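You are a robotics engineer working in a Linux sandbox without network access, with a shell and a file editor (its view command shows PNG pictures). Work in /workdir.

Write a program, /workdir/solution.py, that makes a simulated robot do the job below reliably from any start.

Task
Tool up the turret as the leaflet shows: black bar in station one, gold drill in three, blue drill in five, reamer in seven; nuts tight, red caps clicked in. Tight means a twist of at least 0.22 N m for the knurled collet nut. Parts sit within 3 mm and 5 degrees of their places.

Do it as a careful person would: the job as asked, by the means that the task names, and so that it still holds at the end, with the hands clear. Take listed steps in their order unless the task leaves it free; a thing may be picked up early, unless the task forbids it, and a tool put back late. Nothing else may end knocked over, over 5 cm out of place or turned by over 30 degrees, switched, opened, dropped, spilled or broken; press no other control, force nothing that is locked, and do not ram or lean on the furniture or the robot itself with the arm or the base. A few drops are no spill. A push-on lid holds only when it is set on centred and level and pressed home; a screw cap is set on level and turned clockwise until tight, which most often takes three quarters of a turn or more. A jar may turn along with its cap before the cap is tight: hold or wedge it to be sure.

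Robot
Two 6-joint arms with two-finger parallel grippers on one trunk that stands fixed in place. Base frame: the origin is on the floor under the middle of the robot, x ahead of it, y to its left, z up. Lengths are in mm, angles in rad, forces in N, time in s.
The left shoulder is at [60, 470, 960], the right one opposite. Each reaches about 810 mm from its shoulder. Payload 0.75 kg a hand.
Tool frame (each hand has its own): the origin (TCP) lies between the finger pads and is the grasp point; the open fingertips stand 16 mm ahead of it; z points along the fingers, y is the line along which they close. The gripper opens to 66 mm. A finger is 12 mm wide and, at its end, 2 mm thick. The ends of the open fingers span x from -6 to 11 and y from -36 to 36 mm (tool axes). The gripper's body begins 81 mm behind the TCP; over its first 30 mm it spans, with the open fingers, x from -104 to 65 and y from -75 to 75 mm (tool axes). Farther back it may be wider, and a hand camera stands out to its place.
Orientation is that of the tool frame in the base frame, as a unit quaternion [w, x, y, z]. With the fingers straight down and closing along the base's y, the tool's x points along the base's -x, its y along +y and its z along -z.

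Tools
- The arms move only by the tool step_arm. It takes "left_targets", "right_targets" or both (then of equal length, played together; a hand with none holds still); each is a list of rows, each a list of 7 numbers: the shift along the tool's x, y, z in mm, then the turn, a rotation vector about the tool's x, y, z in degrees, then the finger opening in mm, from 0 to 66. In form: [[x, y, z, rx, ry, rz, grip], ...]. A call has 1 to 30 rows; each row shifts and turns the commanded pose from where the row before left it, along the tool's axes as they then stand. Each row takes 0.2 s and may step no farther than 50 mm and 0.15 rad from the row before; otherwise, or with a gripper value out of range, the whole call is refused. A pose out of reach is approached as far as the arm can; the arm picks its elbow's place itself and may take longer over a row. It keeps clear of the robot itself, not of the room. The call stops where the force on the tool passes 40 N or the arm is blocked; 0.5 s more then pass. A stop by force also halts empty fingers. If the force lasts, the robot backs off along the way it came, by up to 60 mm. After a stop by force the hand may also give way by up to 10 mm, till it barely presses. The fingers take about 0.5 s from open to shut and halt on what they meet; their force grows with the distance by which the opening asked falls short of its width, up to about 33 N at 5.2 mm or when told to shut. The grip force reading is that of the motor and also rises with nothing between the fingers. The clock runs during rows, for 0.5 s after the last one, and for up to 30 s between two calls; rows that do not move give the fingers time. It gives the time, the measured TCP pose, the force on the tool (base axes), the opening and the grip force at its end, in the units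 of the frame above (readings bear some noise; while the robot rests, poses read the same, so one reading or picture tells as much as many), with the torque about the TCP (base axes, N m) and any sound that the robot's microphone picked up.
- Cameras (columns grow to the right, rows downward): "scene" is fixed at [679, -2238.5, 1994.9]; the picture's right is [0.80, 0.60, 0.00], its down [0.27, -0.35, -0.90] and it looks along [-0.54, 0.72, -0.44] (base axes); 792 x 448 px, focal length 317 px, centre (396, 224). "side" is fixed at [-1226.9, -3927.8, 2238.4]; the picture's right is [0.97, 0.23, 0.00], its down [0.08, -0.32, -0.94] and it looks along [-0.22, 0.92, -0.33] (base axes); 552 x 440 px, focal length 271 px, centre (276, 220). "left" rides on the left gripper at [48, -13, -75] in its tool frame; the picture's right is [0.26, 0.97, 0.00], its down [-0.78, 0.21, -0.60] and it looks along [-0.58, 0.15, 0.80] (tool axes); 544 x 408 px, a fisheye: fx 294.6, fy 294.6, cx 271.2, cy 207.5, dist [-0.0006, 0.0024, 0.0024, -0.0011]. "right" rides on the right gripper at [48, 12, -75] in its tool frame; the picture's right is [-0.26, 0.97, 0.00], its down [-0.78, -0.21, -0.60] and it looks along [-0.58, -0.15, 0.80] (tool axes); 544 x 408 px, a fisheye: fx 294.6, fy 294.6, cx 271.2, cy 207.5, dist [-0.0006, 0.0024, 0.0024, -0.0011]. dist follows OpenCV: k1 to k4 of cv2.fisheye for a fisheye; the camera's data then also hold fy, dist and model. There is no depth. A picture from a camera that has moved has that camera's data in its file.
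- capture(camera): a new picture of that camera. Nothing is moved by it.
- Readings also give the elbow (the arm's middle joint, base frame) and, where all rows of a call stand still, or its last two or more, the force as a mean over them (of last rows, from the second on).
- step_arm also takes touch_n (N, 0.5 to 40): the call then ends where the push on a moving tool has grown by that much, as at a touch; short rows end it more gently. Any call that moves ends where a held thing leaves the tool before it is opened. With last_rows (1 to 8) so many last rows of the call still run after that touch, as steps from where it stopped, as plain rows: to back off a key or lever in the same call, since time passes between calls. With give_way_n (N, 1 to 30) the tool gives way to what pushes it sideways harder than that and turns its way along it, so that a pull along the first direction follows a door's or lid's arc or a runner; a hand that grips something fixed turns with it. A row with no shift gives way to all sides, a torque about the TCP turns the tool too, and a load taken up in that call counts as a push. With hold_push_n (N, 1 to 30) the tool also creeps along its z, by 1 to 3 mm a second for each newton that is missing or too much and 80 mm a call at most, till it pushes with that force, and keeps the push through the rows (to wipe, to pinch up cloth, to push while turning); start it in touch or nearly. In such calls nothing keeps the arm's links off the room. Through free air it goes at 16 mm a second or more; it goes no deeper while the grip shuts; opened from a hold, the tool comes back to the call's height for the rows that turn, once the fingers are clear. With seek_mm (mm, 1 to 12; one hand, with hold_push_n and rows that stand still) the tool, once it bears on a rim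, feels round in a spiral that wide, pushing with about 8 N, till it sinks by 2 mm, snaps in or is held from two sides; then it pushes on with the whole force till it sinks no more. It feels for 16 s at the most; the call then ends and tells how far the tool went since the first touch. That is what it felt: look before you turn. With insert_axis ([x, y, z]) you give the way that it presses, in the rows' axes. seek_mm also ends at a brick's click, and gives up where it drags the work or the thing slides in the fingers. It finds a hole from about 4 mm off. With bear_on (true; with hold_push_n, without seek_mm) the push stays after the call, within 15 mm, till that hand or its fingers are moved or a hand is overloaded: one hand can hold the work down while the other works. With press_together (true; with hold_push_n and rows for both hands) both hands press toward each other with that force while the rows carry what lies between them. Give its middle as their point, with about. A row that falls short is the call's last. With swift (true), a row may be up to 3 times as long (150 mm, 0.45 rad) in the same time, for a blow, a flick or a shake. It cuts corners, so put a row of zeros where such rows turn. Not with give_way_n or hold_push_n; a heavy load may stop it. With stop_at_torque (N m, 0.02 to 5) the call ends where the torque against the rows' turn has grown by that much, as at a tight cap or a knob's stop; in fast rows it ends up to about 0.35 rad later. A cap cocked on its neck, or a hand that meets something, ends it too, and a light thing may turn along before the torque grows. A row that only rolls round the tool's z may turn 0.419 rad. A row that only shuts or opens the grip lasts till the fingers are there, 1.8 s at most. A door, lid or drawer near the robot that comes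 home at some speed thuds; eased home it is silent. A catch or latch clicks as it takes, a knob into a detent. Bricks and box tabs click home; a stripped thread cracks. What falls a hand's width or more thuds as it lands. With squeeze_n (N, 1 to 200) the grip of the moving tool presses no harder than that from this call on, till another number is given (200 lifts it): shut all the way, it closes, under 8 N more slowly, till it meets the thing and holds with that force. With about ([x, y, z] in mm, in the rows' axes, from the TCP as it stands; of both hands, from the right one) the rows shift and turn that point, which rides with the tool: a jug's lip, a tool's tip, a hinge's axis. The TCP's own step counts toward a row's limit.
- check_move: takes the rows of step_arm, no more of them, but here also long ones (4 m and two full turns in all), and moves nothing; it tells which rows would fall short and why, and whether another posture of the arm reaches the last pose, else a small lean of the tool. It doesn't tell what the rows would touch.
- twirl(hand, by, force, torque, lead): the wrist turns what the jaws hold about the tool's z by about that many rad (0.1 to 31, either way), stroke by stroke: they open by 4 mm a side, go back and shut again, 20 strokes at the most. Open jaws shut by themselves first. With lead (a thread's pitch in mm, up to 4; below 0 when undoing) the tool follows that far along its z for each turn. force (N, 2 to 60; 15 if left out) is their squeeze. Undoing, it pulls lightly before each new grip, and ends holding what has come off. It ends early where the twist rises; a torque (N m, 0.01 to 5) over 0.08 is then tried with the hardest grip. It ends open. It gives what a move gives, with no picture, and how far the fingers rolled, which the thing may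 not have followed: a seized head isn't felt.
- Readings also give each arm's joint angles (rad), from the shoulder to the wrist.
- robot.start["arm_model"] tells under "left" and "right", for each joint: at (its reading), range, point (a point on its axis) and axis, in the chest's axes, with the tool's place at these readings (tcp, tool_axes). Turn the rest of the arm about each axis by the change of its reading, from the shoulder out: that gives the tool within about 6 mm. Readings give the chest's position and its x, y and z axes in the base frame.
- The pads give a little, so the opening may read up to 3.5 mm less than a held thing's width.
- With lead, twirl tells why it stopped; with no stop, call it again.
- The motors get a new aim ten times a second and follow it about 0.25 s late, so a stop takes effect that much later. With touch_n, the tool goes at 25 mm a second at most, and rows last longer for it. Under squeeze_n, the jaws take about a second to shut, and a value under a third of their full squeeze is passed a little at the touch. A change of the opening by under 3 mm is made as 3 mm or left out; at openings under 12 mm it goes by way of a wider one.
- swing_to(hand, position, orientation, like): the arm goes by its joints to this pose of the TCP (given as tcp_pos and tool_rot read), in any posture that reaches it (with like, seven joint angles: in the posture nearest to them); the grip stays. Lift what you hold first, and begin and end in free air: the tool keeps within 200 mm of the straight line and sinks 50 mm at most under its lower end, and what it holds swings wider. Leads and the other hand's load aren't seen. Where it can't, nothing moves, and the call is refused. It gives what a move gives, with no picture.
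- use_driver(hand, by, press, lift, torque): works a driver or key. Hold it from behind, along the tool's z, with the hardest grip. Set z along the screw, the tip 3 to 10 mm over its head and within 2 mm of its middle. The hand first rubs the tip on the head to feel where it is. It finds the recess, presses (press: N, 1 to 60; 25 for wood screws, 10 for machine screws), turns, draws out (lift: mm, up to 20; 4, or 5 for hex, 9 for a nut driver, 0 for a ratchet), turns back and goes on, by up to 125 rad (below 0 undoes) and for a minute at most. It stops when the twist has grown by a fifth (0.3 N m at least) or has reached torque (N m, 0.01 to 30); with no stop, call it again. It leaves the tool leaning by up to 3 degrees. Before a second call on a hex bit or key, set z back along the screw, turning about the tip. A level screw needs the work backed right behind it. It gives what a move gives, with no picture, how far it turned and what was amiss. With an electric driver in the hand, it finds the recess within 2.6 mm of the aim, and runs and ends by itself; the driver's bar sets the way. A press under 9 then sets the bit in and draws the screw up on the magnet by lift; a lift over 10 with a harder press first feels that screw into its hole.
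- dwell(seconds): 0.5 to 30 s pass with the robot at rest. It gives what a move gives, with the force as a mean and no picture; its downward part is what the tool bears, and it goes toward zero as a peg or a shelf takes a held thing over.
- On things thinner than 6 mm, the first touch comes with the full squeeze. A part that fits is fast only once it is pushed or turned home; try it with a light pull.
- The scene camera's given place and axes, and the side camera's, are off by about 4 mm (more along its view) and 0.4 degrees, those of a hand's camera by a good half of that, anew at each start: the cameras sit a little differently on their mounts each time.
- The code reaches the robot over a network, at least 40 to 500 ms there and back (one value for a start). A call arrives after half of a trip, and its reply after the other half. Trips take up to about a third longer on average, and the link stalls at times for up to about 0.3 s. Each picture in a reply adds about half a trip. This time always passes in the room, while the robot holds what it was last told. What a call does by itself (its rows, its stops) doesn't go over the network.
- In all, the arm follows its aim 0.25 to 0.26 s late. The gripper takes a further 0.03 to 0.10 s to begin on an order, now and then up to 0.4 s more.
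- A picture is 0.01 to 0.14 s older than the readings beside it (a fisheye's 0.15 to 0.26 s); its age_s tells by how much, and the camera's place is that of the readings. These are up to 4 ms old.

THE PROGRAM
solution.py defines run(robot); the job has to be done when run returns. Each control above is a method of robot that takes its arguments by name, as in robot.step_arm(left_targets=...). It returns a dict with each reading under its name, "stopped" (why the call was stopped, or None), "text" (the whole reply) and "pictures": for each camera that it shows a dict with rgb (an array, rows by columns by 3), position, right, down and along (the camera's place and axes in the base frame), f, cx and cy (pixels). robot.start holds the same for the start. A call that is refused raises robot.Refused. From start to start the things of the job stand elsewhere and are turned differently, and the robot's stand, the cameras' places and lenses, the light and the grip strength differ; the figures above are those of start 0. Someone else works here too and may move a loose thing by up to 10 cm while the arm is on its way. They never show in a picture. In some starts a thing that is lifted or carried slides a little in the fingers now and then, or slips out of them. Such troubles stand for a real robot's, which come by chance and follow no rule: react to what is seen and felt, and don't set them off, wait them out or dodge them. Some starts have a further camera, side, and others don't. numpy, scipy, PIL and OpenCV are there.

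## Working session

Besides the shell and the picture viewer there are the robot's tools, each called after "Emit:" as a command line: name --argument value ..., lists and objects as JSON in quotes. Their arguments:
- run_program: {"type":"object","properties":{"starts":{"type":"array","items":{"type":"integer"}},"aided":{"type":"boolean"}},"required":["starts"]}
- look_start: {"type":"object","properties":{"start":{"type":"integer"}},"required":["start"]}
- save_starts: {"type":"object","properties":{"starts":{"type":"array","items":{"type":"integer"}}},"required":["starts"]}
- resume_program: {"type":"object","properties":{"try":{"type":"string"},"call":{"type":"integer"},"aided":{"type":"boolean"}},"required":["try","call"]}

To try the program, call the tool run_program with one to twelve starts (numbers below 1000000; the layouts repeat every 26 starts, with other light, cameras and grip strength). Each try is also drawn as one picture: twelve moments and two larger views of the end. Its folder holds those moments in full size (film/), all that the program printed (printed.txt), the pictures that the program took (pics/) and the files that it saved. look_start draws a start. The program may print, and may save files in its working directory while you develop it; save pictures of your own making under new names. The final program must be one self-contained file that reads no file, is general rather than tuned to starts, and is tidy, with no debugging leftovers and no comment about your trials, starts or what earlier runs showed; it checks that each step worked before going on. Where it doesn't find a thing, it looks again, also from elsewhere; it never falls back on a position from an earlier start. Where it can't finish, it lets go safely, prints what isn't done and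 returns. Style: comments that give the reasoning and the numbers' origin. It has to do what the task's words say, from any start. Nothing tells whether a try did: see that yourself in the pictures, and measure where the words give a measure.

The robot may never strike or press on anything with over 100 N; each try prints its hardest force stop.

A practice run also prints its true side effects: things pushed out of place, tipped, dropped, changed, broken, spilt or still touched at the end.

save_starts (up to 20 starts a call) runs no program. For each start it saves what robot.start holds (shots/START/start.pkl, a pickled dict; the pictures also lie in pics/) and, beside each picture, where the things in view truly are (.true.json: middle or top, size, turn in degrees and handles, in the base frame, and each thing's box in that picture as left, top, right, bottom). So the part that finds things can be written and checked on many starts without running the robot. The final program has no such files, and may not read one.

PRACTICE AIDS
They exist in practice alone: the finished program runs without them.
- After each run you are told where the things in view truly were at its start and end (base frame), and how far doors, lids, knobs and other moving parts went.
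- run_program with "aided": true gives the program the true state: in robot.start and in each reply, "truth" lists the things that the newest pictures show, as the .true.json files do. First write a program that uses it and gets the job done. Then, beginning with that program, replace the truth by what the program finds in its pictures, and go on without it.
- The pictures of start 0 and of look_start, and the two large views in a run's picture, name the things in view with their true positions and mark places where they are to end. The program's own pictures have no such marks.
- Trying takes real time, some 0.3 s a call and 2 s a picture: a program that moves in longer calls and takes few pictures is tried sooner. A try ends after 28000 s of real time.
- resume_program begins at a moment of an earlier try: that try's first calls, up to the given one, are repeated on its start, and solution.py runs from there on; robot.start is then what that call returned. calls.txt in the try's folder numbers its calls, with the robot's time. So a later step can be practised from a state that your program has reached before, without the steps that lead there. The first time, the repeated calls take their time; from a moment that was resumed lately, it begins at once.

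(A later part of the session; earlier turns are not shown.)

```bash
cd /workdir && cat src/c_bench.py src/d_parts.py src/e_room.py
```

```text
# ------------------------------------------------------------------------------- the fixtures
# Measured from calibrated hand camera pictures, in the bench's frame: its origin is on the table
# under the turret's middle, and station one lies towards -x.
TURRET_TOP, TURRET_APOTHEM, STATION_CIRCLE, STATION_RADIUS = 62.0, 116.1, 83.0, 10.25
HUB_RADIUS, HUB_TOP = 32.6, 65.3
OCTAGON = [TURRET_APOTHEM / math.cos(math.pi / 8) * flat((k + 0.5) * math.pi / 4)[:2] for k in range(8)]
# name: outline, top, holes, their radius
RACKS = {
    "holder rack": (rectangle(-45.3, 115.3, 164.8, 325.4), 43.6,
                    [(x, y) for x in (-5.1, 74.8) for y in (204.8, 284.7)], 10.8),
    "small rack": (rectangle(-137.1, -12.7, -414.4, -165.5), 22.0,
                   [(x, y) for x in (-44.4, -106.2) for y in (-196.7, -258.5, -320.3, -382.1)], 10.65),
    "tool rack": (rectangle(32.3, 87.8, -385.2, -164.5), 33.0, [], 0.0)}
TOOL_SLOTS = [np.array([60.0, y, 5.0]) for y in (-192.5, -247.5, -302.5, -357.5)]
TABLE = rectangle(-215, 480, -595, 595)
LEAFLET_WIDTH, LEAFLET_DEPTH, LEAFLET_HEIGHT = 420.0, 193.0, 265.0


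def station(number):
    """The middle of a station's mouth; they count counter-clockwise from the front."""
    return TURRET_TOP * UP - STATION_CIRCLE * flat((number - 1) * math.pi / 4)


def fixture_solids(bench):
    return [Prism("turret", bench, OCTAGON, 0, TURRET_TOP),
            Prism("turret base", bench, rectangle(-100, 100, -100, 100), 0, 10),
            Rod("hub", bench(UP * TURRET_TOP), UP, HUB_TOP - TURRET_TOP, HUB_RADIUS)
            ] + [Prism(name, bench, rack[0], 0, rack[1]) for name, rack in RACKS.items()]


def room_solids(bench, leaflet):
    """The bench with all that stands on and round it; leaflet is the middle of its front edge."""
    half, slope = LEAFLET_WIDTH / 2, math.hypot(LEAFLET_DEPTH, LEAFLET_HEIGHT)
    sheet = bench @ leaflet @ Pose(np.zeros(3), about_y(math.atan2(LEAFLET_DEPTH, LEAFLET_HEIGHT)))
    return fixture_solids(bench) + [
        Prism("leaflet", sheet, rectangle(-2, 30, -half, half), 0, slope),
        Prism("leaflet base", bench @ leaflet, rectangle(0, LEAFLET_DEPTH, -half, half), 0, 4),
        Prism("table", bench, TABLE, -60, 0),
        Prism("tool chest", bench, rectangle(-50, 500, 625, 1400), -700, 235)]


def outline(corners, z, bright_inside):
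    lines = []
    for a, b in zip(corners, np.roll(corners, -1, 0)):
        way = unit([*(b - np.asarray(a)), 0])
        lines.append(Edges.line([*a, z] + 3 * way, [*b, z] - 3 * way, 6, bright_inside * cross(way, UP)))
    return Edges.joined(lines)


@lru_cache(maxsize=None)
def fixture_edges():
    edges = [outline(OCTAGON, TURRET_TOP, 0), Edges.circle(UP * HUB_TOP, HUB_RADIUS, 36, 1)]
    edges += [Edges.circle(station(n), STATION_RADIUS, 18, 1) for n in range(1, 9)]
    for corners, top, holes, radius in RACKS.values():
        edges.append(outline(corners, top, 1))
        edges += [Edges.circle(np.array([*hole, top]), radius, 12, 1) for hole in holes]
    return Edges.joined(edges)


def visible_fixture_edges(view, bench, solids):
    edges = fixture_edges().moved(bench)
    eye = view.camera.p
    # The hub's near rim lies between two dark faces; only its far half is an edge of the picture.
    on_hub = np.abs(edges.points[:, 2] - bench.p[2] - HUB_TOP) < 0.5
    edges = edges[~(on_hub & (((eye - edges.points) * edges.side).sum(1) < 0))]
    edges = edges[view.shows(edges.points)]
    lifted = edges.points + 0.6 * UP
    return edges[~hidden(fixture_solids(bench), eye, lifted) & ~hidden(solids, eye, lifted, 2.0)]


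def find_turret(view, top):
    """Looks for the ring of black station mouths, as it would lie on the level z = top.

    Returns the pixels of the mouths, their station numbers and the ring's middle; or None.
    """
    size = 1.5
    xs, ys = np.arange(150, 850, size), np.arange(-450, 450, size)
    grid = np.stack([*np.meshgrid(xs, ys, indexing="ij"), np.full((len(xs), len(ys)), top)], -1)
    pixels = view.project(grid)
    grey = sample(view.image, pixels).max(-1)
    free = sample(view.free, pixels, cv2.INTER_NEAREST)
    # Closing with a disc wider than a mouth gives the brightness of the steel round it.
    around = cv2.morphologyEx(grey, cv2.MORPH_CLOSE, cv2.getStructuringElement(cv2.MORPH_ELLIPSE, (23, 23)))
    _, _, boxes, centres = cv2.connectedComponentsWithStats(((grey < 0.6 * around) & (free > 0)).astype(np.uint8))
    area = boxes[:, 4] * size ** 2 / (math.pi * STATION_RADIUS ** 2)
    fill, aspect = boxes[:, 4] / np.maximum(boxes[:, 2] * boxes[:, 3], 1), boxes[:, 2] / np.maximum(boxes[:, 3], 1)
    keep = (area > 0.5) & (area < 1.7) & (fill > 0.65) & (aspect > 0.65) & (aspect < 1.55)
    spots = np.c_[xs[0] + centres[keep, 1] * size, ys[0] + centres[keep, 0] * size] @ [1, 1j]
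    ring = np.array([station(n)[:2] @ [1, 1j] for n in range(1, 9)])
    best = None
    for a in spots:
        for b in spots:
            for n in range(8):
                # Two spots taken as the next but one stations fix the ring's size and turn. The
                # camera's pose is some degrees off as yet, so both may be off too.
                scale = (b - a) / (ring[(n + 2) % 8] - ring[n])
                if not 0.85 < abs(scale) < 1.18 or abs(np.angle(scale)) > math.pi / 8:
                    continue
                middle = a - scale * ring[n]
                gaps = np.abs(middle + scale * ring[:, None] - spots)
                hit = gaps.min(1) < 9
                merit = hit.sum() - gaps.min(1)[hit].mean() / 9
                if hit.sum() >= 5 and (best is None or merit > best[0]):
                    best = merit, spots[gaps.argmin(1)[hit]], np.flatnonzero(hit) + 1, middle
    if best is None:
        return None
    _, found, numbers, middle = best
    points = np.c_[found.real, found.imag, np.full(len(found), top)]
    return view.project(points), numbers, np.array([middle.real, middle.imag, top])


# -------------------------------------------------------------------------------- calibration
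def spread(mm, degrees):
    return np.r_[np.broadcast_to(mm, 3), np.broadcast_to(degrees, 3) * DEG]


class Calibration:
    """Where hands, cameras and bench truly are, from every picture that shows the fixtures.

    The readings come from the motors. What they are off by is, to about 0.1 degrees and 0.3 mm,
    a fixed angle at each joint. Each arm thus has 18 unknowns: six joint offsets, the camera's
    place on its mount and the arm's on the trunk. The bench has four: its place and its turn.
    So that what has been found stays valid, the bench is kept where it was first seen, and what
    is learnt of its place moves the robot instead.
    """

    ARM_DOUBT = np.r_[np.array([1.5, 1.0, 1.0, 4.0, 3.0, 4.0]) * DEG, spread([2, 2, 3], 0.3), spread(2.0, 0.3)]
    BENCH_DOUBT = np.array([500, 500, 30, 0.3])
    PICTURE_DOUBT = np.diag(spread(0.5, 0.12) ** 2)  # play in the joints, steps of their encoders

    def __init__(self):
        self.guess = np.zeros(40)
        self.x = np.zeros(40)
        self.prior = np.diag(np.r_[self.ARM_DOUBT, self.ARM_DOUBT, self.BENCH_DOUBT] ** -2.0)
        self.doubt = np.linalg.inv(self.prior)
        self.sightings = []
        self.mount_sightings = []
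        self.bench = Pose(np.zeros(3))
        self.mounts, self.trunks = {}, {}
        self.update()

    def arm(self, hand):
        return self.x[18 * HANDS.index(hand):][:18]

    def put_bench(self, origin):
        self.x[36:39] = self.guess[36:39] = origin
        self.bench = Pose(origin)
        self.update()

    def update(self):
        robot = self.bench @ Pose(self.x[36:39], about_z(self.x[39])).inv()
        for hand in HANDS:
            error = self.arm(hand)
            self.mounts[hand] = MOUNTS[hand].nudged(error[6:12])
            self.trunks[hand] = robot @ Pose(error[12:15]) @ Pose(np.zeros(3)).turned(turn(error[15:]), SHOULDER[hand])

    def tool(self, hand, q):
        """The tool's true pose at these joint readings."""
        return self.trunks[hand] @ forward(hand, q + self.arm(hand)[:6])

    def camera(self, hand, q):
        """The camera's true pose, and how it moves against the bench with each unknown."""
        tool, mount, trunk = self.tool(hand, q), self.mounts[hand], self.trunks[hand]
        camera = tool @ mount
        J = np.zeros((6, 40))
        own = J[:, 18 * HANDS.index(hand):][:, :18]
        own[:, :6] = jacobian(hand, q + self.arm(hand)[:6], trunk.inv()(camera.p))
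        own[:3, 6:9] = own[3:, 9:12] = tool.R
        own[:, 12:] = np.eye(6)
        own[:3, 15:] = cross(np.eye(3), camera.p - SHOULDER[hand]).T
        J[:3, 36:39] = -np.eye(3)
        J[:, 39] = -np.r_[cross(UP, camera.p - self.bench.p), UP]
        return camera, J

    def predict(self, hand, q):
        camera, J = self.camera(hand, q)
        return camera, J @ self.doubt @ J.T + self.PICTURE_DOUBT

    def add(self, hand, q, camera, information, pull):
        """Takes in a camera pose that was fitted to the fixtures."""
        # Without its prior the fit would have ended here; a picture's own errors cap its weight.
        camera = camera.nudged(np.linalg.solve(information + np.diag(spread(30, 6) ** -2), pull))
        information = information @ np.linalg.inv(np.eye(6) + self.PICTURE_DOUBT @ information)
        self.sightings.append((hand, q, camera, information))
        # The first pictures were taken from all over; of the later ones the newest are enough.
        del self.sightings[40:-60]
        self.solve(4 if len(self.sightings) < 8 else 1)

    def add_mount(self, hand, mount, information):
        """Takes in a place of the camera that was fitted to the fingers."""
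        floor = np.diag(spread(0.4, 0.3) ** 2)
        information = information @ np.linalg.inv(np.eye(6) + floor @ information)
        self.mount_sightings.append((hand, mount, information))
        self.solve(1)

    def solve(self, rounds):
        for _ in range(rounds):
            A, b = self.prior.copy(), self.prior @ (self.guess - self.x)
            for hand, q, seen, information in self.sightings:
                camera, J = self.camera(hand, q)
                miss = camera.step_to(seen)
                # A picture that was fitted wrongly must not drag the others along.
                weight = 1.0 if len(self.sightings) < 8 else 1 / (1 + miss @ information @ miss / 25)
                A += weight * J.T @ information @ J
                b += weight * J.T @ information @ miss
            for hand, mount, information in self.mount_sightings:
                at = slice(18 * HANDS.index(hand) + 6, 18 * HANDS.index(hand) + 12)
                A[at, at] += information
                b[at] += information @ self.mounts[hand].step_to(mount)
            self.doubt = np.linalg.inv(A)
            self.x = self.x + self.doubt @ b
            self.update()

    def joints(self, hand, tool):
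        """The joint readings at which the tool truly has this pose; None if it is too far."""
        q = inverse(hand, self.trunks[hand].inv() @ tool)
        return None if q is None else q - self.arm(hand)[:6]


# ---------------------------------------------------------------------------------- the parts
class Kind:
    """A turned part. Its own frame has the origin at the foot and z along the axis.

    sections lists, from the foot up, each one's top, its radius at the bottom and at the top.
    """

    def __init__(self, name, colour, sections, bore, grips, coloured_from=0.0):
        self.name, self.colour, self.coloured_from, self.bore, self.grips = name, colour, coloured_from, bore, grips
        tops = [top for top, _, _ in sections]
        self.sections = [(low, *section) for low, section in zip([0.0] + tops, sections)]
        self.length = tops[-1]
        self.radius = max(r for _, _, r in sections)

    def radius_at(self, z):
        low, top, first, last = next((s for s in self.sections if z <= s[1]), self.sections[-1])
        return first + (last - first) * (z - low) / (top - low)

    def rods(self, pose):
        return [Rod(self.name, pose(UP * low), pose.R[:, 2], top - low, max(first, last))
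                for low, top, first, last in self.sections]

    @cached_property
    def balls(self):
        out = []
        for low, top, first, last in self.sections:
            size = min(6.0, (top - low) / 2)
            ring = max(first, last) - size
            for z in np.linspace(low + size, top - size, math.ceil((top - low) / (1.6 * size))):
                out += [(*(ring * flat(a))[:2], z, size)
                        for a in np.linspace(0, 2 * math.pi, 1 + round(4.5 * ring / size), endpoint=False)]
        return np.array(out)

    @cached_property
    def core(self):
        """Points that lie inside the outline from any side."""
        return np.array([UP * z + 0.55 * self.radius_at(z) * flat(1.7 * k)
                         for k, z in enumerate(np.linspace(self.coloured_from + 3, self.length - 3, 40))])

    def lying_axis(self, towards):
        """The axis of the part as it lies on its side, with its top end towards that heading."""
        slants = np.arange(50, 111) * DEG
        heights = [self.resting(about_y(a)[:, 2], np.zeros(3))(UP * self.balance)[2] for a in slants]
        return about_z(towards) @ about_y(slants[np.argmin(heights)])[:, 2]

    @cached_property
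    def balance(self):
        """The height of its centre of mass."""
        return np.average([(low + top) / 2 for low, top, _, _ in self.sections],
                          weights=[(top - low) * (first + last) ** 2 for low, top, first, last in self.sections])

    def resting(self, axis, place):
        """The pose with this axis that has the middle over the place and the lowest point on its level."""
        R = about_z(heading(axis)) @ about_y(angle_between(UP, axis))
        lowest = min(z * R[2, 2] - r * abs(R[2, 0]) for low, top, first, last in self.sections
                     for z, r in ((low, first), (top, last)))
        return Pose(place - R[:, 2] * [1, 1, 0] * self.length / 2 - UP * lowest, R)

    def edges(self, pose, eye, spacing=2.0):
        """The rims and the outline as they show from the eye, in the base frame."""
        eye = pose.inv()(eye)
        found = []
        for i, (low, top, first, last) in enumerate(self.sections):
            below = self.sections[i - 1][3] if i else 0.0
            above = self.sections[i + 1][2:] if i + 1 < len(self.sections) else (0.0, 0.0)
            # A rim shows where the part steps in, or where a chamfer begins.
            for z, r, next_r in ((low, first, below), (top, last, min(above))):
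                if r > next_r + 1:
                    found.append(Edges.circle(UP * z, r, round(2 * math.pi * r / spacing)))
            # Where the line of sight grazes the section, be it a cylinder or a cone.
            grazing = (first + (last - first) * (eye[2] - low) / (top - low)) / (norm(eye[:2]) + 1e-9)
            if abs(grazing) < 0.95 and top - low > 4:
                for side in (-1, 1):
                    out = flat(heading(eye) + side * math.acos(grazing))
                    found.append(Edges.line(first * out + UP * (low + 1), last * out + UP * (top - 1), spacing))
        if self.bore and eye[2] > self.length:
            found.append(Edges.circle(UP * self.length, self.bore, round(2 * math.pi * self.bore / spacing), 1))
        edges = Edges.joined(found)
        body = [Rod(self.name, UP * low, UP, top - low, min(first, last)) for low, top, first, last in self.sections]
        on_bore = edges.side.any(1)
        return edges[on_bore | ~hidden(body, eye, edges.points, -0.15)].moved(pose)


BORING_HOLDER = Kind("boring holder", "black", [(36.5, 9.75, 9.75), (70, 22.8, 22.8)], 9.9, [54], coloured_from=36.5)
COLLET_HOLDER = Kind("collet holder", "steel", [(36.5, 9.75, 9.75), (53.8, 23, 23), (75.5, 15.9, 15.9)], 12.9, [65, 48])
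SLEEVE = Kind("reducing sleeve", "brass", [(29, 9.5, 9.5), (39, 15, 15)], 6.2, [38.5])
COLLET = Kind("spring collet", "steel", [(28, 9.3, 12), (36.3, 12, 12), (38, 12, 10.7)], 6.2, [36])
NUT = Kind("collet nut", "black", [(25.8, 21, 21)], 8.9, [15])
CAP = Kind("red cap", "red", [(14.5, 9.0, 9.4), (26, 15.2, 15.2), (27.6, 15.2, 13.5)], 0, [25.5])
GOLD_DRILL = Kind("gold drill", "brass", [(112, 6, 6)], 0, [52, 74])
BLACK_BAR = Kind("black bar", "black", [(98, 6, 6)], 0, [52, 70])
REAMER = Kind("reamer", "steel", [(102, 6, 6)], 0, [52, 74])
BLUE_DRILL = Kind("blue drill", "blue", [(80, 6, 6)], 0, [52, 68])
TOOLS = [GOLD_DRILL, BLACK_BAR, REAMER, BLUE_DRILL]
KIT = 4 * [CAP] + 2 * [COLLET_HOLDER, COLLET, NUT, BORING_HOLDER, SLEEVE] + TOOLS


class Part:
    def __init__(self, kind, pose):
        self.kind = kind
        self.pose = pose  # None while it is held or lost
        self.grasp = None  # its pose in the frame of the tool that holds it
        self.step = None  # the step of the job that it has been fitted in

    @property
    def middle(self):
        return self.pose(UP * self.kind.length / 2)

    def solids(self, pose=None):
        return self.kind.rods(pose or self.pose)


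# ------------------------------------------------------------------------------ keeping clear
def balls_along(a, b, first, last):
    """Overlapping balls (x, y, z, radius) from a to b."""
    a, b = np.r_[a, first], np.r_[b, last]
    return np.linspace(a, b, max(2, math.ceil(norm(b[:3] - a[:3]) / (0.9 * max(first, last))) + 1))


# The hand, as one hand's camera shows the other: fingers, rail, camera, bracket and wrist. The
# balls behind the fingers are 4 mm too large, as the arm's place is less sure than the tool's.
FINGER_BALLS = np.vstack(
    [balls_along((tip, 1.3, 14.6), (pad, 4.5, 0), 1.8, 3.8) for tip, pad in ((0.6, -3.5), (3.8, 2.5), (7.1, 8.5))]
    + [balls_along((pad, 6.3, -6), (root, 16, -50), 5.3, 11) for pad, root in ((-4.5, -17), (2, 0), (8, 18))]
    + [balls_along((-14, 18, -68), (14, 18, -68), 13, 13)])
PALM_BALLS = np.vstack(
    [balls_along((x, -66, -86), (x, 66, -86), 14, 14) for x in (-10, 10)]
    + [balls_along((30, 11, -85), (51, 13, -82), 12, 14), balls_along((-28, 0, -94), (-28, 0, -120), 16, 20)]
    + [balls_along((-60, y, -122), (-92, y, -112), 18, 19) for y in (-12, 12)]
    + [balls_along((0, 0, -118), (0, 0, -200), 25, 36)]) + [0, 0, 0, 4]
LINK_RADIUS = 42.0


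def hand_balls(hand, opening):
    fingers = [(FINGER_BALLS + [0, opening / 2, 0, 0]) * [1, side, 1, 1] for side in (-1, 1)]
    return np.vstack(fingers + [PALM_BALLS * [1, MIRROR[hand], 1, 1]])


def link_balls(places):
    share = np.linspace(0, 1, 7)[:, None]
    points = np.vstack([places[0] + share * (places[1] - places[0]), places[1] + share * (places[2] - places[1])])
    return np.c_[points[3:], np.full(len(points) - 3, LINK_RADIUS)]


def placed(balls, pose):
    return np.c_[pose(balls[:, :3]), balls[:, 3]]


class Balls:
    """A solid made of balls."""

    def __init__(self, name, balls):
        self.name, self.points, self.radii = name, balls[:, :3], balls[:, 3]
        self.centre = self.points.mean(0)
        self.reach = float((np.linalg.norm(self.points - self.centre, axis=1) + self.radii).max())

    def distance(self, points):
        return (np.linalg.norm(points[..., None, :] - self.points, axis=-1) - self.radii).min(-1)

    def hides(self, eye, points, grow=0.0):
        rays, centres = points - eye, self.points - eye
        length = np.linalg.norm(rays, axis=-1)[..., None] + 1e-9
        along = rays @ centres.T / length
        nearest = np.clip(along, 0, length)
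        return ((centres ** 2).sum(1) - 2 * along * nearest + nearest ** 2 < (self.radii + grow) ** 2).any(-1)


def clearance(balls, solids, enough=40.0):
    """The least gap between the balls and the solids, where that is less than enough."""
    points, radii = balls[:, :3], balls[:, 3]
    low, high = (points - radii[:, None]).min(0), (points + radii[:, None]).max(0)
    least = enough
    for solid in solids:
        if norm(solid.centre - np.clip(solid.centre, low, high)) - solid.reach < least:
            near = ((points - solid.centre) ** 2).sum(1) < (solid.reach + radii + max(least, 0)) ** 2
            if near.any():
                least = min(least, float((solid.distance(points[near]) - radii[near]).min()))
    return least


def raised(hand, q, height):
    """The posture swung up about the shoulder by that height; the wrist keeps the hand's lean."""
    tool = forward(hand, q)
    swing = height / max(norm((tool.p - SHOULDER[hand])[:2]), 200)
    straight_up = inverse(hand, tool.shifted(UP * height))
    if joint_room(straight_up) > 0 and np.abs(straight_up - q).max() < 1.2:
        return straight_up
    return np.clip(q + swing * np.array([0, -1, 0, 0, math.cos(q[3]), 0]), JOINT_LOW, JOINT_HIGH)


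def between(path, step=0.06):
    """The path with postures put in so that no joint moves more than a step."""
    return [a + (b - a) * share for a, b in zip(path, path[1:])
            for share in np.linspace(0, 1, math.ceil(np.abs(b - a).max() / step) + 1)[1:]]
```

```bash
cd /workdir && cat src/f_rig.py src/h_eyes.py
```

```text
# ----------------------------------------------------------------------------- driving the arms
class Trouble(Exception):
    """A step did not come out as it should."""


OPEN = 66.0


def slack(q):
    """How far each joint's command has to be ahead of it before friction lets it go.

    Read off the joints' lag in either direction and taken a quarter low, since too much would
    make the arm overshoot. The shoulder's grows with its load, that is with the wrist's reach.
    """
    reach = (about_y(q[1]) @ UPPER_ARM)[0] + FOREARM * math.sin(q[1] + q[2])
    return np.array([2.6, 0.022 * reach, 3.0, 0.5, 1.0, 2.5]) * 1e-3


def frame(position, axes):
    return Pose(position, Rotation.from_matrix(np.array(axes, float).T).as_matrix())


def picture_pose(picture):
    return frame(picture["position"], [picture[name] for name in ("right", "down", "along")])


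def refined(hand, q, pose):
    """Joint readings, sharpened by a reading of the tool's pose; both are rounded."""
    J = jacobian(hand, q) / spread(0.2, 0.06)[:, None]
    miss = forward(hand, q).step_to(pose) / spread(0.2, 0.06)
    return q + np.linalg.solve(J.T @ J + np.eye(6) / (0.15 * DEG) ** 2, J.T @ miss)


class Arm:
    def __init__(self, hand):
        self.hand = hand
        self.way = np.zeros(6)  # the direction in which each joint last went
        self.grip = OPEN
        self.load = None
        self.aim = None  # while it feels its way or presses: the posture that its command stands for
        self.q = self.opening = self.force = self.moment = None
        self.resting = True

    @property
    def origin(self):
        """The posture that the next move is reckoned from."""
        return self.q if self.aim is None else self.aim

    @property
    def lead(self):
        """How far the command has gone on without the tool."""
        return forward(self.hand, self.origin).p - forward(self.hand, self.q).p

    def read(self, reply):
        w, *xyz = reply[f"{self.hand}_tool_rot"]
        pose = Pose(reply[f"{self.hand}_tcp_pos"], Rotation.from_quat([*xyz, w]).as_matrix())
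        self.q = refined(self.hand, np.array(reply[f"{self.hand}_joint angles"])[REAL_JOINTS], pose)
        self.opening = reply[f"{self.hand}_gripper_width"]
        self.force, self.moment = (np.array(reply[f"{self.hand}_{name}"]) for name in ("contact_force", "moment"))

    def row(self, shift=(0, 0, 0), rotation=(0, 0, 0)):
        return [float(v) for v in (*shift, *np.degrees(rotation), self.grip)]

    def rows(self, path, step=40.0, swing=0.13):
        """The rows that lead the joints from where they are along the path.

        Each joint's command leads by its slack, so that it sets off at once when it turns back.
        """
        rows, q = [], self.origin
        command = forward(self.hand, q + self.way * slack(q))
        for goal in path:
            self.way = np.where(np.abs(goal - q) > 0.6e-3, np.sign(goal - q), self.way)
            count = 1
            while True:
                poses = [command] + [forward(self.hand, posture + self.way * slack(posture))
                                     for posture in np.linspace(q, goal, count + 1)[1:]]
                moves = [a.inv() @ b for a, b in zip(poses, poses[1:])]
                size = max(max(norm(m.p) / step, norm(turn_of(m.R)) / swing) for m in moves)
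                if size <= 1:
                    break
                count = max(count + 1, math.ceil(count * min(size, 6)))
            rows += [self.row(m.p, turn_of(m.R)) for m in moves]
            command, q = poses[-1], goal
        return rows


class Rig:
    """The robot's controls, in true poses."""

    def __init__(self, robot):
        self.robot = robot
        self.arms = {hand: Arm(hand) for hand in HANDS}
        self.reply = None
        self.clicks = 0
        self.read(robot.start)
        self.calibration = Calibration()

    def read(self, reply):
        self.reply = reply
        self.clicks += any(sound in str(reply.get("heard")) for sound in ("snap", "click"))
        for arm in self.arms.values():
            arm.read(reply)
        return reply

    def tool(self, hand):
        return self.calibration.tool(hand, self.arms[hand].q)

    def send(self, hand, rows):
        for first in range(0, len(rows), 30):
            try:
                reply = self.read(self.robot.step_arm(**{f"{hand}_targets": rows[first:first + 30]}))
            except self.robot.Refused as refusal:
                raise Trouble(f"a move of the {hand} arm was refused: {refusal}") from refusal
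            if reply["stopped"]:
                self.arms[hand].aim = None
                raise Trouble(f"the {hand} arm was {reply['stopped']}")
        self.arms[hand].resting = not any(rows[-1][:6])

    def follow(self, hand, path, step=40.0, rest=0, pressing=False):
        """Leads the arm along a path of postures.

        In free air the next move starts from where this one truly ends, which makes up for sag
        and friction. Against a thing that would pile up the push, so there it starts from the aim.
        """
        arm = self.arms[hand]
        self.send(hand, arm.rows(path, step) + [arm.row()] * rest)
        arm.aim = path[-1] if pressing else None

    def line(self, hand, start, end, spacing=12.0):
        """The postures along a straight move of the tool, without the first."""
        step = start.step_to(end)
        count = math.ceil(max(norm(step[:3]) / spacing, norm(step[3:]) / 0.1, 1e-6))
        path = [self.calibration.joints(hand, start.nudged(step * k / count)) for k in range(1, count + 1)]
        if any(joint_room(q) < -0.07 for q in path):
            raise Trouble(f"the {hand} arm cannot follow a straight line there")
        return path

    def glide(self, hand, goal, spacing=12.0, rest=0, pressing=False):
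        start = self.calibration.tool(hand, self.arms[hand].origin)
        self.follow(hand, self.line(hand, start, goal, spacing), rest=rest, pressing=pressing)

    def shift(self, hand, move):
        """Shifts the command without turning it: any turn jogs the wrist by some 4 mrad."""
        arm = self.arms[hand]
        start = forward(hand, arm.origin)
        goal = inverse(hand, start.shifted(move))
        if joint_room(goal) < -0.07:
            raise Trouble(f"the {hand} arm is at the end of its reach")
        count = max(1, math.ceil(norm(move) / 5))
        self.send(hand, [arm.row(start.R.T @ move / count)] * count + [arm.row()])
        arm.way = np.where(np.abs(goal - arm.origin) > 1.5e-3, np.sign(goal - arm.origin), arm.way)
        arm.aim = goal

    def settle(self, hand, goal, point, within=(0.8, 1.5), tries=6):
        """Brings a point of the tool to its place in the goal pose, within so much (level, in height).

        The joints stick and slip, so each try ends a little differently; returns the last miss.
        """
        for attempt in range(tries + 1):
            before = self.tool(hand)(point)
            miss = before - goal(point)
            if attempt == tries or (norm(miss[:2]) < within[0] + 0.1 * attempt and abs(miss[2]) < within[1] + 0.2 * attempt):
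                return miss
            self.glide(hand, goal, rest=1, pressing=True)
            if attempt and norm(miss) > 4 and norm(self.tool(hand)(point) - before) < 0.15 * norm(miss):
                raise Trouble(f"something is in the way of the {hand} hand")
            self.arms[hand].aim = None

    def relax(self, hand):
        """Takes back what the command presses with, so that the hand stays put when it opens."""
        arm = self.arms[hand]
        if norm(arm.lead) > 2:
            way = arm.way
            self.shift(hand, -arm.lead)
            arm.way = way
        arm.aim = None

    def set_grip(self, hand, opening):
        arm = self.arms[hand]
        arm.grip = float(np.clip(opening, 0, OPEN))
        self.send(hand, [arm.row()])

    def picture(self, hand):
        arm = self.arms[hand]
        if not arm.resting:
            # A picture is a quarter of a second older than the readings that go with it.
            self.send(hand, [arm.row()])
        picture = self.robot.capture(camera=hand)["pictures"][hand]
        # The picture's own pose is the finest reading of the arm that there is.
        arm.q = refined(hand, arm.q, picture_pose(picture) @ MOUNTS[hand].inv())
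        return View(hand, picture, arm.q, arm.opening)

    def balls(self, hand, q=None, opening=None):
        """The arm with its hand and load, as balls in the base frame."""
        arm = self.arms[hand]
        q = arm.q if q is None else q
        tool, places, _ = links(hand, q + self.calibration.arm(hand)[:6])
        own = hand_balls(hand, arm.opening if opening is None else opening)
        if arm.load:
            own = np.vstack([own, placed(arm.load.kind.balls, arm.load.grasp)])
        return placed(np.vstack([placed(own, tool), link_balls(places)]), self.calibration.trunks[hand])

    def other_arm(self, hand):
        balls = self.balls(OTHER[hand])
        # The robot keeps a wide berth of its own from the other arm, and stops short within it.
        return Balls("other arm", balls[balls[:, 3] > 8] + [0, 0, 0, 15])

    def route(self, hand, goal, solids):
        """A path of postures to the goal that keeps clear: the straight one, else over the top."""
        start = self.arms[hand].q
        solids = solids + [self.other_arm(hand)]
        ends = [clearance(self.balls(hand, q), solids) for q in (start, goal)]
        best = None
        for first, last in ((0, 0), (40, 40), (90, 90), (0, 90), (90, 0), (150, 150), (230, 230), (310, 310)):
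            path = [start] + [raised(hand, q, up) for q, up in ((start, first), (goal, last)) if up] + [goal]
            postures = between(path)
            spare = math.inf
            for q in postures:
                # On the move the arm trails and cuts corners by up to 20 mm; near the ends, where
                # it is slow, it has only to keep the gap that it has there.
                gone = [norm(forward(hand, q).p - forward(hand, end).p) for end in (start, goal)]
                needed = min(22.0, *(gap - 1.5 + 0.15 * way for gap, way in zip(ends, gone)))
                spare = min(spare, clearance(self.balls(hand, q), solids) - needed)
                if best and spare < best[0]:
                    break
            if spare >= 0:
                return path[1:]
            if best is None or spare > best[0]:
                best = spare, path[1:]
        if best[0] < -8:
            raise Trouble(f"the {hand} arm has no clear way")
        return best[1]

    def travel(self, hand, goal, solids, rest=0):
        if joint_room(goal) < -0.07:
            raise Trouble(f"the {hand} arm does not reach there")
        path = self.route(hand, goal, solids)
        # The last twentieth goes in a row of its own, so that the arm does not swing past.
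        before = path[-2] if len(path) > 1 else self.arms[hand].q
        self.follow(hand, path[:-1] + [goal + 0.05 * (before - goal), goal], rest=rest)


# ------------------------------------------------------------------------------------ looking
TABLE_HEIGHT = 740.0  # only to begin the search with; the pictures then give the true one
STANDING = np.diag(spread([2.5, 2.5, 0.3], 0.1) ** 2)
SEATED = np.diag(spread([0.8, 0.8, 0.4], 1.0) ** 2)
PRESENT = 0.33  # the least merit of a part that is looked for in one place only
PARKED = np.array([0.0, -0.55, 2.0, 0.0, 1.6, 0.0])


class Scout:
    """Takes pictures, and keeps the calibration and the list of parts up to date."""

    def __init__(self, rig):
        self.rig, self.calibration = rig, rig.calibration
        self.parts = []
        self.leaflet = Pose([190.0, 0, 0])  # until it is found: the hands keep high till then
        self.wood = {hand: None for hand in HANDS}
        self.calibrated = False

    @property
    def bench(self):
        return self.calibration.bench

    def solids(self, without=()):
        if not self.calibration.sightings:
            return []
        return room_solids(self.bench, self.leaflet) + [
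            rod for part in self.parts if part.pose and part not in without for rod in part.solids()]

    def travel(self, hand, goal, rest=0, without=()):
        self.rig.travel(hand, goal, self.solids(without), rest)

    def park(self, hand):
        if np.abs(self.rig.arms[hand].q - PARKED).max() > 0.1:
            self.travel(hand, PARKED)

    def fit_mount(self, view):
        """Finds from the fingers how the camera sits on the hand."""
        mount, edges = MOUNTS[view.hand], finger_edges(view.opening)
        view.mask_fingers(mount)
        doubt = np.diag(spread([2, 2, 3], 0.25) ** 2)
        fits = [fit_camera(view, mount, doubt, edges, (10, 6, 3, 2), mount.shifted(shift), masked=False)
                for shift in (np.zeros(3), *(2.5 * np.eye(3)), *(-2.5 * np.eye(3)))]
        mount, (information, _), agrees, _ = max(fits, key=lambda fit: fit[2])
        if agrees > 0.6:
            self.calibration.add_mount(view.hand, mount, information)

    def camera_from_turret(self, view):
        """A first pose for a camera that may be some degrees off, from the ring of stations."""
        calibration = self.calibration
        known = bool(calibration.sightings)
        found = find_turret(view, TURRET_TOP + (self.bench.p[2] if known else TABLE_HEIGHT))
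        if found is None:
            return None
        pixels, numbers, middle = found
        if not known:
            calibration.put_bench(middle - UP * TURRET_TOP)
        expected, doubt = calibration.predict(view.hand, view.q)
        points, prior, camera = self.bench(np.array([station(n) for n in numbers])), np.linalg.inv(doubt), expected
        for _ in range(8):
            seen = view.project(points, camera)
            J = np.stack([(view.project(points, camera.nudged(1e-4 * e)) - seen).ravel() / 1e-4 for e in np.eye(6)], 1)
            pull = J.T @ (pixels - seen).ravel() + prior @ camera.step_to(expected)
            camera = camera.nudged(np.linalg.solve(J.T @ J + prior, pull))
        return camera

    def look(self, hand):
        """Takes a picture and works out where the camera truly was."""
        calibration, view = self.calibration, self.rig.picture(hand)
        count = sum(sighting[0] == hand for sighting in calibration.sightings)
        if count < 3:
            self.fit_mount(view)
        mount = calibration.mounts[hand]
        view.mask_fingers(mount)
        view.place(calibration.predict(hand, view.q)[0], mount)
        start = self.camera_from_turret(view) if count < 3 else view.camera
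        if start is None:
            return view
        view.place(start, mount)
        expected, doubt = calibration.predict(hand, view.q)
        load = self.rig.arms[hand].load
        held = load.solids(view.tool @ load.grasp) if load else []
        view.blockers = [Balls("other arm", self.rig.balls(OTHER[hand]))]
        parts = [rod for part in self.parts if part.pose for rod in part.solids()]
        edges = visible_fixture_edges(view, self.bench, parts + held + view.blockers)
        if len(edges) >= 40:
            camera, evidence, agrees, _ = fit_camera(view, expected, doubt, edges,
                                                     (8, 6, 4, 3, 2) if count < 6 else (5, 3, 2), start)
            if agrees > 0.45:
                calibration.add(hand, view.q, camera, *evidence)
                view.place(camera, mount)
                view.anchored = True
        view.backdrop = Backdrop(view, self.bench, room_solids(self.bench, self.leaflet) + held, self.wood[hand])
        self.wood[hand] = view.backdrop.wood
        return view

    def for_arm(self, view, pose):
        """A pose seen in a view, as the arm's readings would have it: what they are still off by drops out."""
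        return self.calibration.tool(view.hand, view.q) @ view.tool.inv() @ pose

    def viewpoint(self, hand, target, distance, towards, lean):
        """The posture from which the target is seen clear of the fingers, if the arm has one."""
        mount, R = self.calibration.mounts[hand], aimed(towards, lean)
        sight = R @ mount.R @ unit([0.0, -0.27, 1.0])  # above the fingertips in the picture
        q = self.calibration.joints(hand, Pose(target - distance * sight - R @ mount.p, R))
        return q if joint_room(q) > 0 else None

    def look_at(self, hand, target, distance, swing=0.0, leans=range(8, 70, 8)):
        """A picture of the target with the first of the leans that the arm can manage; None if there is none."""
        towards, solids = heading(target - SHOULDER[hand]) + MIRROR[hand] * swing, self.solids()
        for lean in leans:
            q = self.viewpoint(hand, target, distance, towards, lean * DEG)
            if q is not None and strain(q) < 3 and clearance(self.rig.balls(hand, q), solids) > 25:
                self.travel(hand, q, rest=1)
                return self.look(hand)
        return None

    def find_bench(self):
        """Looks for the turret from high up, then calibrates each arm on it from all round."""
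        for hand in HANDS:
            self.park(hand)
        for hand in HANDS:
            for x, y in ((480, 0), (480, -200), (400, 150), (620, -100)):
                guess = self.bench.p if self.calibration.sightings else np.array([x, MIRROR[hand] * y, TABLE_HEIGHT])
                view = self.look_at(hand, guess + UP * TURRET_TOP, 370, y / 1000, (12, 20, 28, 36))
                if view and view.anchored:
                    break
            else:
                raise Trouble("the turret was not found")
            for distance, swing, lean in ((330, -45, 15), (310, 40, 15), (300, 0, 45), (280, -70, 10), (280, 20, 0)):
                for share in (1.0, 0.5):
                    if self.look_at(hand, self.bench(UP * TURRET_TOP), distance, share * swing * DEG, range(lean, 50, 8)):
                        break
            self.park(hand)
        self.calibrated = True

    def survey(self, distance, swing):
        """Pictures of the whole table top, each place in three or more."""
        views = []
        for hand in HANDS:
            self.park(OTHER[hand])
            for row, y in enumerate((460, 280, 100)):
                for x in (-130, 30, 190)[::(-1) ** row]:
                    target = self.bench([x, -MIRROR[hand] * y, 0])
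                    views.append(self.look_at(hand, target, distance, swing))
        return [view for view in views if view]

    def round_turret(self):
        """Pictures of the turret from all the sides that the arms can see it from."""
        views = []
        for hand in HANDS:
            self.park(OTHER[hand])
            for swing in (-0.7, 0.0, 0.7):
                views.append(self.look_at(hand, self.bench(UP * 110), 290, swing, (40, 32, 24, 48, 16)))
        return [view for view in views if view]

    def find_leaflet(self, views):
        for view in views:
            view.backdrop = Backdrop(view, self.bench, fixture_solids(self.bench), self.wood[view.hand])
        self.leaflet = leaflet_place(views, self.bench)

    def find_loose(self, views, slots):
        """Finds the parts that are missing from the list; slots are the poses that tools may stand in."""
        for view in views:
            view.backdrop = Backdrop(view, self.bench, self.solids(), self.wood[view.hand])
        self.enter(find_tools([kind for kind in self.missing() if kind in TOOLS], slots, views, self.solids()))
        self.enter(find_parts(self.missing(), views, self.bench, self.solids()))

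    def missing(self):
        kinds = list(KIT)
        for part in self.parts:
            kinds.remove(part.kind)
        return kinds

    def enter(self, fits):
        for fit in fits:
            self.parts.append(Part(fit.kind, self.at_rest(fit).pose))

    def at_rest(self, fit):
        """A part that seems to stand upright on a level surface does so exactly: fits it once more."""
        level = self.bench.p[2] + float(level_under(fit.pose.p[None], self.bench)[0])
        if angle_between(fit.pose.R[:, 2], UP) > 7 * DEG or abs(fit.pose.p[2] - level) > 2.5:
            return fit
        return Fit(fit.kind, Pose([*fit.middle[:2], level]), STANDING, fit.views, fit.solids, (3, 2))

    def refit(self, part, views, doubt):
        """Fits a part where it is believed to be."""
        return Fit(part.kind, part.pose, doubt, views, self.solids([part]), (7, 4, 3, 2))

    def confirm(self, part, views):
        """Makes sure that a loose part is where it was, and sharpens its pose."""
        stands = angle_between(part.pose.R[:, 2], UP) < 0.5 * DEG
        fit = self.refit(part, views, STANDING if stands else np.diag(spread([2, 2, 1], 3) ** 2))
        if fit.merit < PRESENT:
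            raise Trouble(f"the {part.kind.name} is not where it was")
        part.pose = fit.pose

    def check_unmoved(self, view):
        """Someone else may have moved a part: where it stood, the view then shows the bare bench."""
        for part in self.parts:
            if part.pose and not part.step:
                evidence = sample(view.backdrop.evidence, view.project(part.pose(part.kind.core)) / 2, cv2.INTER_NEAREST)
                if (evidence < 0).mean() > 0.7:
                    # Steel on a steel rack looks bare too, but there its colour is still right.
                    fit = self.refit(part, [view], STANDING)
                    if fit.agrees < PRESENT and fit.coloured < 0.3:
                        raise Trouble(f"a {part.kind.name} has been moved")
```

```bash
cd /workdir && cat src/g_find.py
```

```text
# ------------------------------------------------------------------------------ finding things
def colour_ratios(view):
    """For each pixel the logarithms of red over green, of green over blue, and of green."""
    red, green, blue = np.moveaxis(np.log(cv2.GaussianBlur(np.float32(view.rgb), (0, 0), 1.0) + 6), 2, 0)
    return np.dstack([red - green, green - blue, green])


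def has_colour(colour, ratios):
    """Sorts colour ratios, taken against those of the bench's wood, by the parts' materials."""
    redder, yellower, lighter = np.moveaxis(ratios, -1, 0)
    grey = (redder < -0.06) & (yellower < -0.1) & (yellower > -0.55)
    return {"red": redder > 0.45, "brass": (redder < 0.45) & (yellower > 0.22), "blue": yellower < -0.55,
            "black": grey & (lighter < -0.6),
            # Steel also mirrors the wood, so only about half of it looks grey.
            "steel": grey & (lighter > -0.85)}[colour]


class Backdrop:
    """What a view should show if the bench were bare, and where it shows something else."""

    def __init__(self, view, bench, solids, wood=None):
        self.ratios = colour_ratios(view)
        pixels = np.stack(np.meshgrid(np.arange(0.0, view.lens.width, 2), np.arange(0.0, view.lens.height, 2)), -1)
        ratios, free = self.ratios[::2, ::2], view.free[::2, ::2] > 0
        self.evidence = np.zeros(free.shape, np.float32)  # 1: something else, -1: bare, 0: cannot tell
        self.wood = wood  # the table's colour; the one handed in is for views that show too little of it
        stations = [station(n)[:2] for n in range(1, 9)]
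        tops = [(TABLE, 0.0, [], 0), (OCTAGON, TURRET_TOP, stations, STATION_RADIUS)] + list(RACKS.values())
        for corners, top, holes, radius in tops:
            points = view.on_level(pixels, bench.p[2] + top)
            on = free & (Prism("top", bench, corners, -99, 99).distance(points) < -3)
            local = bench.inv()(points[on])[:, :2]
            plain = ~hidden(solids + view.blockers, view.camera.p, points[on] + 3 * UP, 2.0)
            for hole in holes:
                plain &= np.linalg.norm(local - hole, axis=1) > radius + 3
            if corners is OCTAGON:
                plain &= np.linalg.norm(local, axis=1) > HUB_RADIUS + 4
            on[on] = plain
            if on.sum() < 300:
                continue
            usual = np.median(ratios[on], 0)
            off = ratios[on] - usual
            # Shadows keep the colour to within 0.05 and darken by 0.6 at most.
            self.evidence[on] = np.where((np.hypot(off[:, 0], off[:, 1]) > 0.12) | (off[:, 2] < -0.75), 1, -1)
            if corners is TABLE and (wood is None or (on.sum() > 1500 and norm((usual - wood)[:2]) < 0.1)):
                self.wood = usual


@lru_cache(maxsize=40)
def edge_field(view):
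    """Each pixel's edge strength (0 to 1) and direction, as a vector of twice its angle."""
    dx, dy = (cv2.Sobel(view.image, cv2.CV_32F, *order, scale=1 / 8) for order in ((1, 0), (0, 1)))
    xx, yy, xy = (dx * dx).mean(2), (dy * dy).mean(2), (dx * dy).mean(2)
    weight = np.clip((np.sqrt(xx + yy) - 2) / 5, 0, 1) / (xx + yy + 1e-6) * view.free
    return cv2.GaussianBlur(np.dstack([(xx - yy) * weight, 2 * xy * weight]), (0, 0), 1.3)


def ground_grid(xs, ys):
    return np.stack([*np.meshgrid(xs, ys, indexing="ij"), np.zeros((len(xs), len(ys)))], -1)


def leaflet_place(views, bench):
    """The leaflet's place on the bench: the rectangle of its size where no view shows wood."""
    size = 2.0
    xs, ys = np.arange(90, 480, size), np.arange(-460, 460, size)
    grid = bench(ground_grid(xs, ys))
    wood = np.zeros(grid.shape[:2], np.float32)
    for view in views:
        wood += (sample(view.backdrop.evidence, view.project(grid) / 2, cv2.INTER_NEAREST) < 0) & ~hidden(
            fixture_solids(bench), view.camera.p, grid + UP)
    wood = np.minimum(wood, 1)
    rim = outline(rectangle(0, LEAFLET_DEPTH, -LEAFLET_WIDTH / 2, LEAFLET_WIDTH / 2), 0, 1)
    rim = rim[rim.points[:, 0] < 0.6 * LEAFLET_DEPTH]
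    places = ground_grid(np.arange(130, 300, 3.0), np.arange(-180, 180, 5.0)).reshape(-1, 3)
    best = None
    for angle in np.arange(-21, 22, 1.5) * DEG:
        turned = rim.moved(Pose(np.zeros(3), about_z(angle)))
        merit = 0
        for step in (-9, -3, 3, 9):
            cells = ((places[:, None] + turned.points + step * turned.side)[..., :2] - [xs[0], ys[0]]) / size
            merit = merit + np.sign(step) * sample(wood, cells[..., ::-1]).mean(1)
        if best is None or merit.max() > best[0]:
            best = merit.max(), Pose(places[merit.argmax()], about_z(angle))
    return best[1]


def level_under(points, bench):
    """The height over the table of the fixture, if any, that lies under each point."""
    level = np.zeros(points.shape[:-1])
    for solid in fixture_solids(bench):
        if isinstance(solid, Prism):
            over = solid.distance(points * [1, 1, 0] + UP * (bench.p[2] + 1)) < 0
            level[over] = np.maximum(level[over], solid.high)
    return level


class Clutter:
    """Cells over the bench, rated by how well the views agree that something stands there."""

    def __init__(self, views, bench, solids):
        size = 4.0
        grid = bench(ground_grid(np.arange(-210, 400, size), np.arange(-590, 590, size)))
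        grid[..., 2] += level_under(grid, bench)
        self.cells = grid + UP * np.array([5.0, 18.0, 34.0, 60.0])[:, None, None, None]
        total, count = np.zeros((2,) + self.cells.shape[:-1], np.float32)
        for view in views:
            evidence = sample(view.backdrop.evidence, view.project(self.cells) / 2, cv2.INTER_NEAREST)
            told = evidence != 0
            evidence[told] *= ~hidden(solids, view.camera.p, self.cells[told])
            total += evidence
            count += np.abs(evidence)
        self.merit = np.array([cv2.GaussianBlur(layer, (0, 0), 5 / size) for layer in np.maximum(total / (count + 1), 0)])

    def strike_off(self, solids):
        for solid in solids:
            self.merit[solid.distance(self.cells) < 14] = 0

    def spots(self, most):
        """The best places, one by one."""
        for _ in range(most):
            if self.merit.max() < 0.1:
                return
            spot = self.cells[np.unravel_index(self.merit.argmax(), self.merit.shape)]
            self.merit[:, np.linalg.norm((self.cells[0] - spot)[..., :2], axis=-1) < 24] = 0
            yield spot


def views_of(point, views, solids, most=5):
    """The views that show the point and its surroundings best."""
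    cloud = point + 20 * np.array([(0, 0, 0), (1, 0, 0), (-1, 0, 0), (0, 1, 0), (0, -1, 0), (0, 0, 1)])
    rated = []
    for view in views:
        share = (view.shows(cloud) & ~hidden(solids + view.blockers, view.camera.p, cloud + 3 * UP)).mean()
        if share > 0.4:
            rated.append((share ** 2 / norm(point - view.camera.p), view))
    return [view for _, view in sorted(rated, key=lambda pair: -pair[0])[:most]]


def part_edges(kind, pose, view, solids, spacing):
    edges = kind.edges(pose, view.camera.p, spacing)
    edges = edges[view.shows(edges.points)]
    return edges[~hidden(solids + view.blockers, view.camera.p, edges.points + 0.7 * UP, -0.3)]


class Fit:
    """A part's pose as fitted to the edges in some views, and how well it suits them."""

    def __init__(self, kind, pose, doubt, views, solids, reaches=(5, 3, 2), start=None):
        """pose and doubt are what is known beforehand: the spread of the middle's place and of the turn."""
        self.kind, self.views = kind, views
        middle = Pose(UP * kind.length / 2)
        expected, fitted, prior = pose @ middle, (start or pose) @ middle, np.linalg.inv(doubt)
        for reach in reaches:
            found, rows = [], []
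            for view in views:
                edges = part_edges(kind, fitted @ middle.inv(), view, solids, 2.0)
                offset, weight, gain, seen = find_edges(view, view.camera, edges, reach)
                found.append((offset, weight, seen))
                rows.append(np.hstack([gain, cross(edges.points - fitted.p, gain)]))
            (offset, weight, seen), rows = (np.concatenate(column) for column in zip(*found)), np.vstack(rows)
            step, self.information, _ = robust_step(rows, offset, weight, 0.4 * reach, prior, fitted.step_to(expected))
            fitted = fitted.nudged(step)
        self.pose, self.middle = fitted @ middle.inv(), fitted.p
        self.count = int(seen.sum())
        # A few points in view agree with anything, so they count as so many misses more.
        self.agrees = agreement(offset - rows @ step, weight, seen) * self.count / (self.count + 12)
        self.solids = solids

    @cached_property
    def coloured(self):
        """From 0 to 1: whether the part's place has the part's colour."""
        core, found = self.pose(self.kind.core), []
        for view in self.views:
            shown = core[view.shows(core) & ~hidden(self.solids + view.blockers, view.camera.p, core, -0.5)]
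            found.append(has_colour(self.kind.colour, sample(view.backdrop.ratios, view.project(shown)) - view.backdrop.wood))
        found = np.concatenate(found)
        return min(1.0, found.sum() / (len(found) + 2) / (0.45 if self.kind.colour == "steel" else 0.75))

    @property
    def merit(self):
        return self.agrees * self.coloured


@lru_cache(maxsize=None)
def all_directions(count=130):
    """Directions spread evenly over the sphere, some 18 degrees apart."""
    z = np.linspace(-1, 1, count)
    return [math.sqrt(1 - h * h) * flat(2.39996 * k) + h * UP for k, h in enumerate(z)]


def search_part(kind, spot, directions, views, solids, bench, tries):
    """Tries the part near the spot with its axis in these directions; returns the best fits."""
    steps = np.arange(-21, 22, 3.0)
    support = float(level_under(spot[None], bench)[0])
    rated = []
    for axis in directions:
        # Upright it may stand in a hole; otherwise it rests on the table or on a fixture.
        levels = np.arange(support, -2, -3.5) if axis[2] == 1 else sorted({0.0, support})
        shifts = (ground_grid(steps, steps).reshape(-1, 1, 3) + np.outer(levels, UP)).reshape(-1, 3)
        pose = kind.resting(axis, np.r_[spot[:2], bench.p[2]])
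        middle, merit, count = pose(UP * kind.length / 2), 0, 12
        for view in views:
            edges = kind.edges(pose, view.camera.p, 5.0)
            edges = edges[~hidden(solids, view.camera.p, edges.points + UP * (support + 1))]
            pixels, normal, _ = edge_frames(view, view.camera, edges)
            # Over so small a range the whole outline just slides across the picture.
            slide = view.project(middle + shifts) - view.project(middle)
            field = sample(edge_field(view), pixels + slide[:, None], cv2.INTER_NEAREST)
            merit = merit + field[..., 0] @ (normal[:, 0] ** 2 - normal[:, 1] ** 2) + field[..., 1] @ (2 * normal.prod(1))
            count += len(edges)
        rated.append((merit.max() / count, pose.shifted(shifts[merit.argmax()])))
    doubt = np.diag(spread(4, 10) ** 2)
    return [Fit(kind, pose, doubt, views, solids, (4, 3, 2, 2)) for _, pose in sorted(rated, key=lambda pair: -pair[0])[:tries]]


def overlaps(kind, pose, solids):
    """Whether the part would run through another one."""
    return clearance(placed(kind.balls, pose), [solid for solid in solids if isinstance(solid, Rod)], 0.0) < -4


SURE = 0.53  # the merit of a part in its true pose is 0.6 to 0.85; that of anything else stays under 0.45


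def find_parts(wanted, views, bench, solids):
    """Finds as many of the wanted kinds as it can, where no solid is as yet; returns their fits.

    Most parts stand upright, which is quick to try. What is left over is then tried in any pose.
    """
    wanted, solids, found, doubtful = list(wanted), list(solids), [], []
    clutter = Clutter(views, bench, solids)
    clutter.strike_off(solid for solid in solids if isinstance(solid, Rod))

    def take_best(spot, directions, tries):
        near = views_of(spot, views, solids, 5 if tries == 1 else 4)
        fits = [fit for kind in dict.fromkeys(wanted) if near
                for fit in search_part(kind, spot, directions, near, solids, bench, tries)
                if fit.merit > SURE and not overlaps(kind, fit.pose, solids)]
        if fits:
            best = max(fits, key=lambda fit: fit.merit)
            found.append(best)
            wanted.remove(best.kind)
            solids.extend(best.kind.rods(best.pose))
            clutter.strike_off(best.kind.rods(best.pose))
        return bool(fits)

    for spot in clutter.spots(50):
        if wanted and not take_best(spot, [UP], 1):
            doubtful.append(spot)
    for spot in doubtful[:12]:
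        if wanted and all(rod.distance(spot) > 10 for rod in solids if isinstance(rod, Rod)):
            take_best(spot, all_directions(), 6)
    return found


def find_tools(wanted, slots, views, solids):
    """The fits of those tools that stand in one of the slots."""
    doubt, fits, found = np.diag(spread([1, 1, 0.5], 2) ** 2), [], []
    for pose in slots:
        near = views_of(pose(60 * UP), views, solids)
        fits += [Fit(kind, pose, doubt, near, solids, (3, 2)) for kind in wanted if near]
    for fit in sorted(fits, key=lambda fit: -fit.merit):
        if fit.merit > 0.35 and all(fit.kind is not other.kind and norm(fit.pose.p - other.pose.p) > 20 for other in found):
            found.append(fit)
    return found
```

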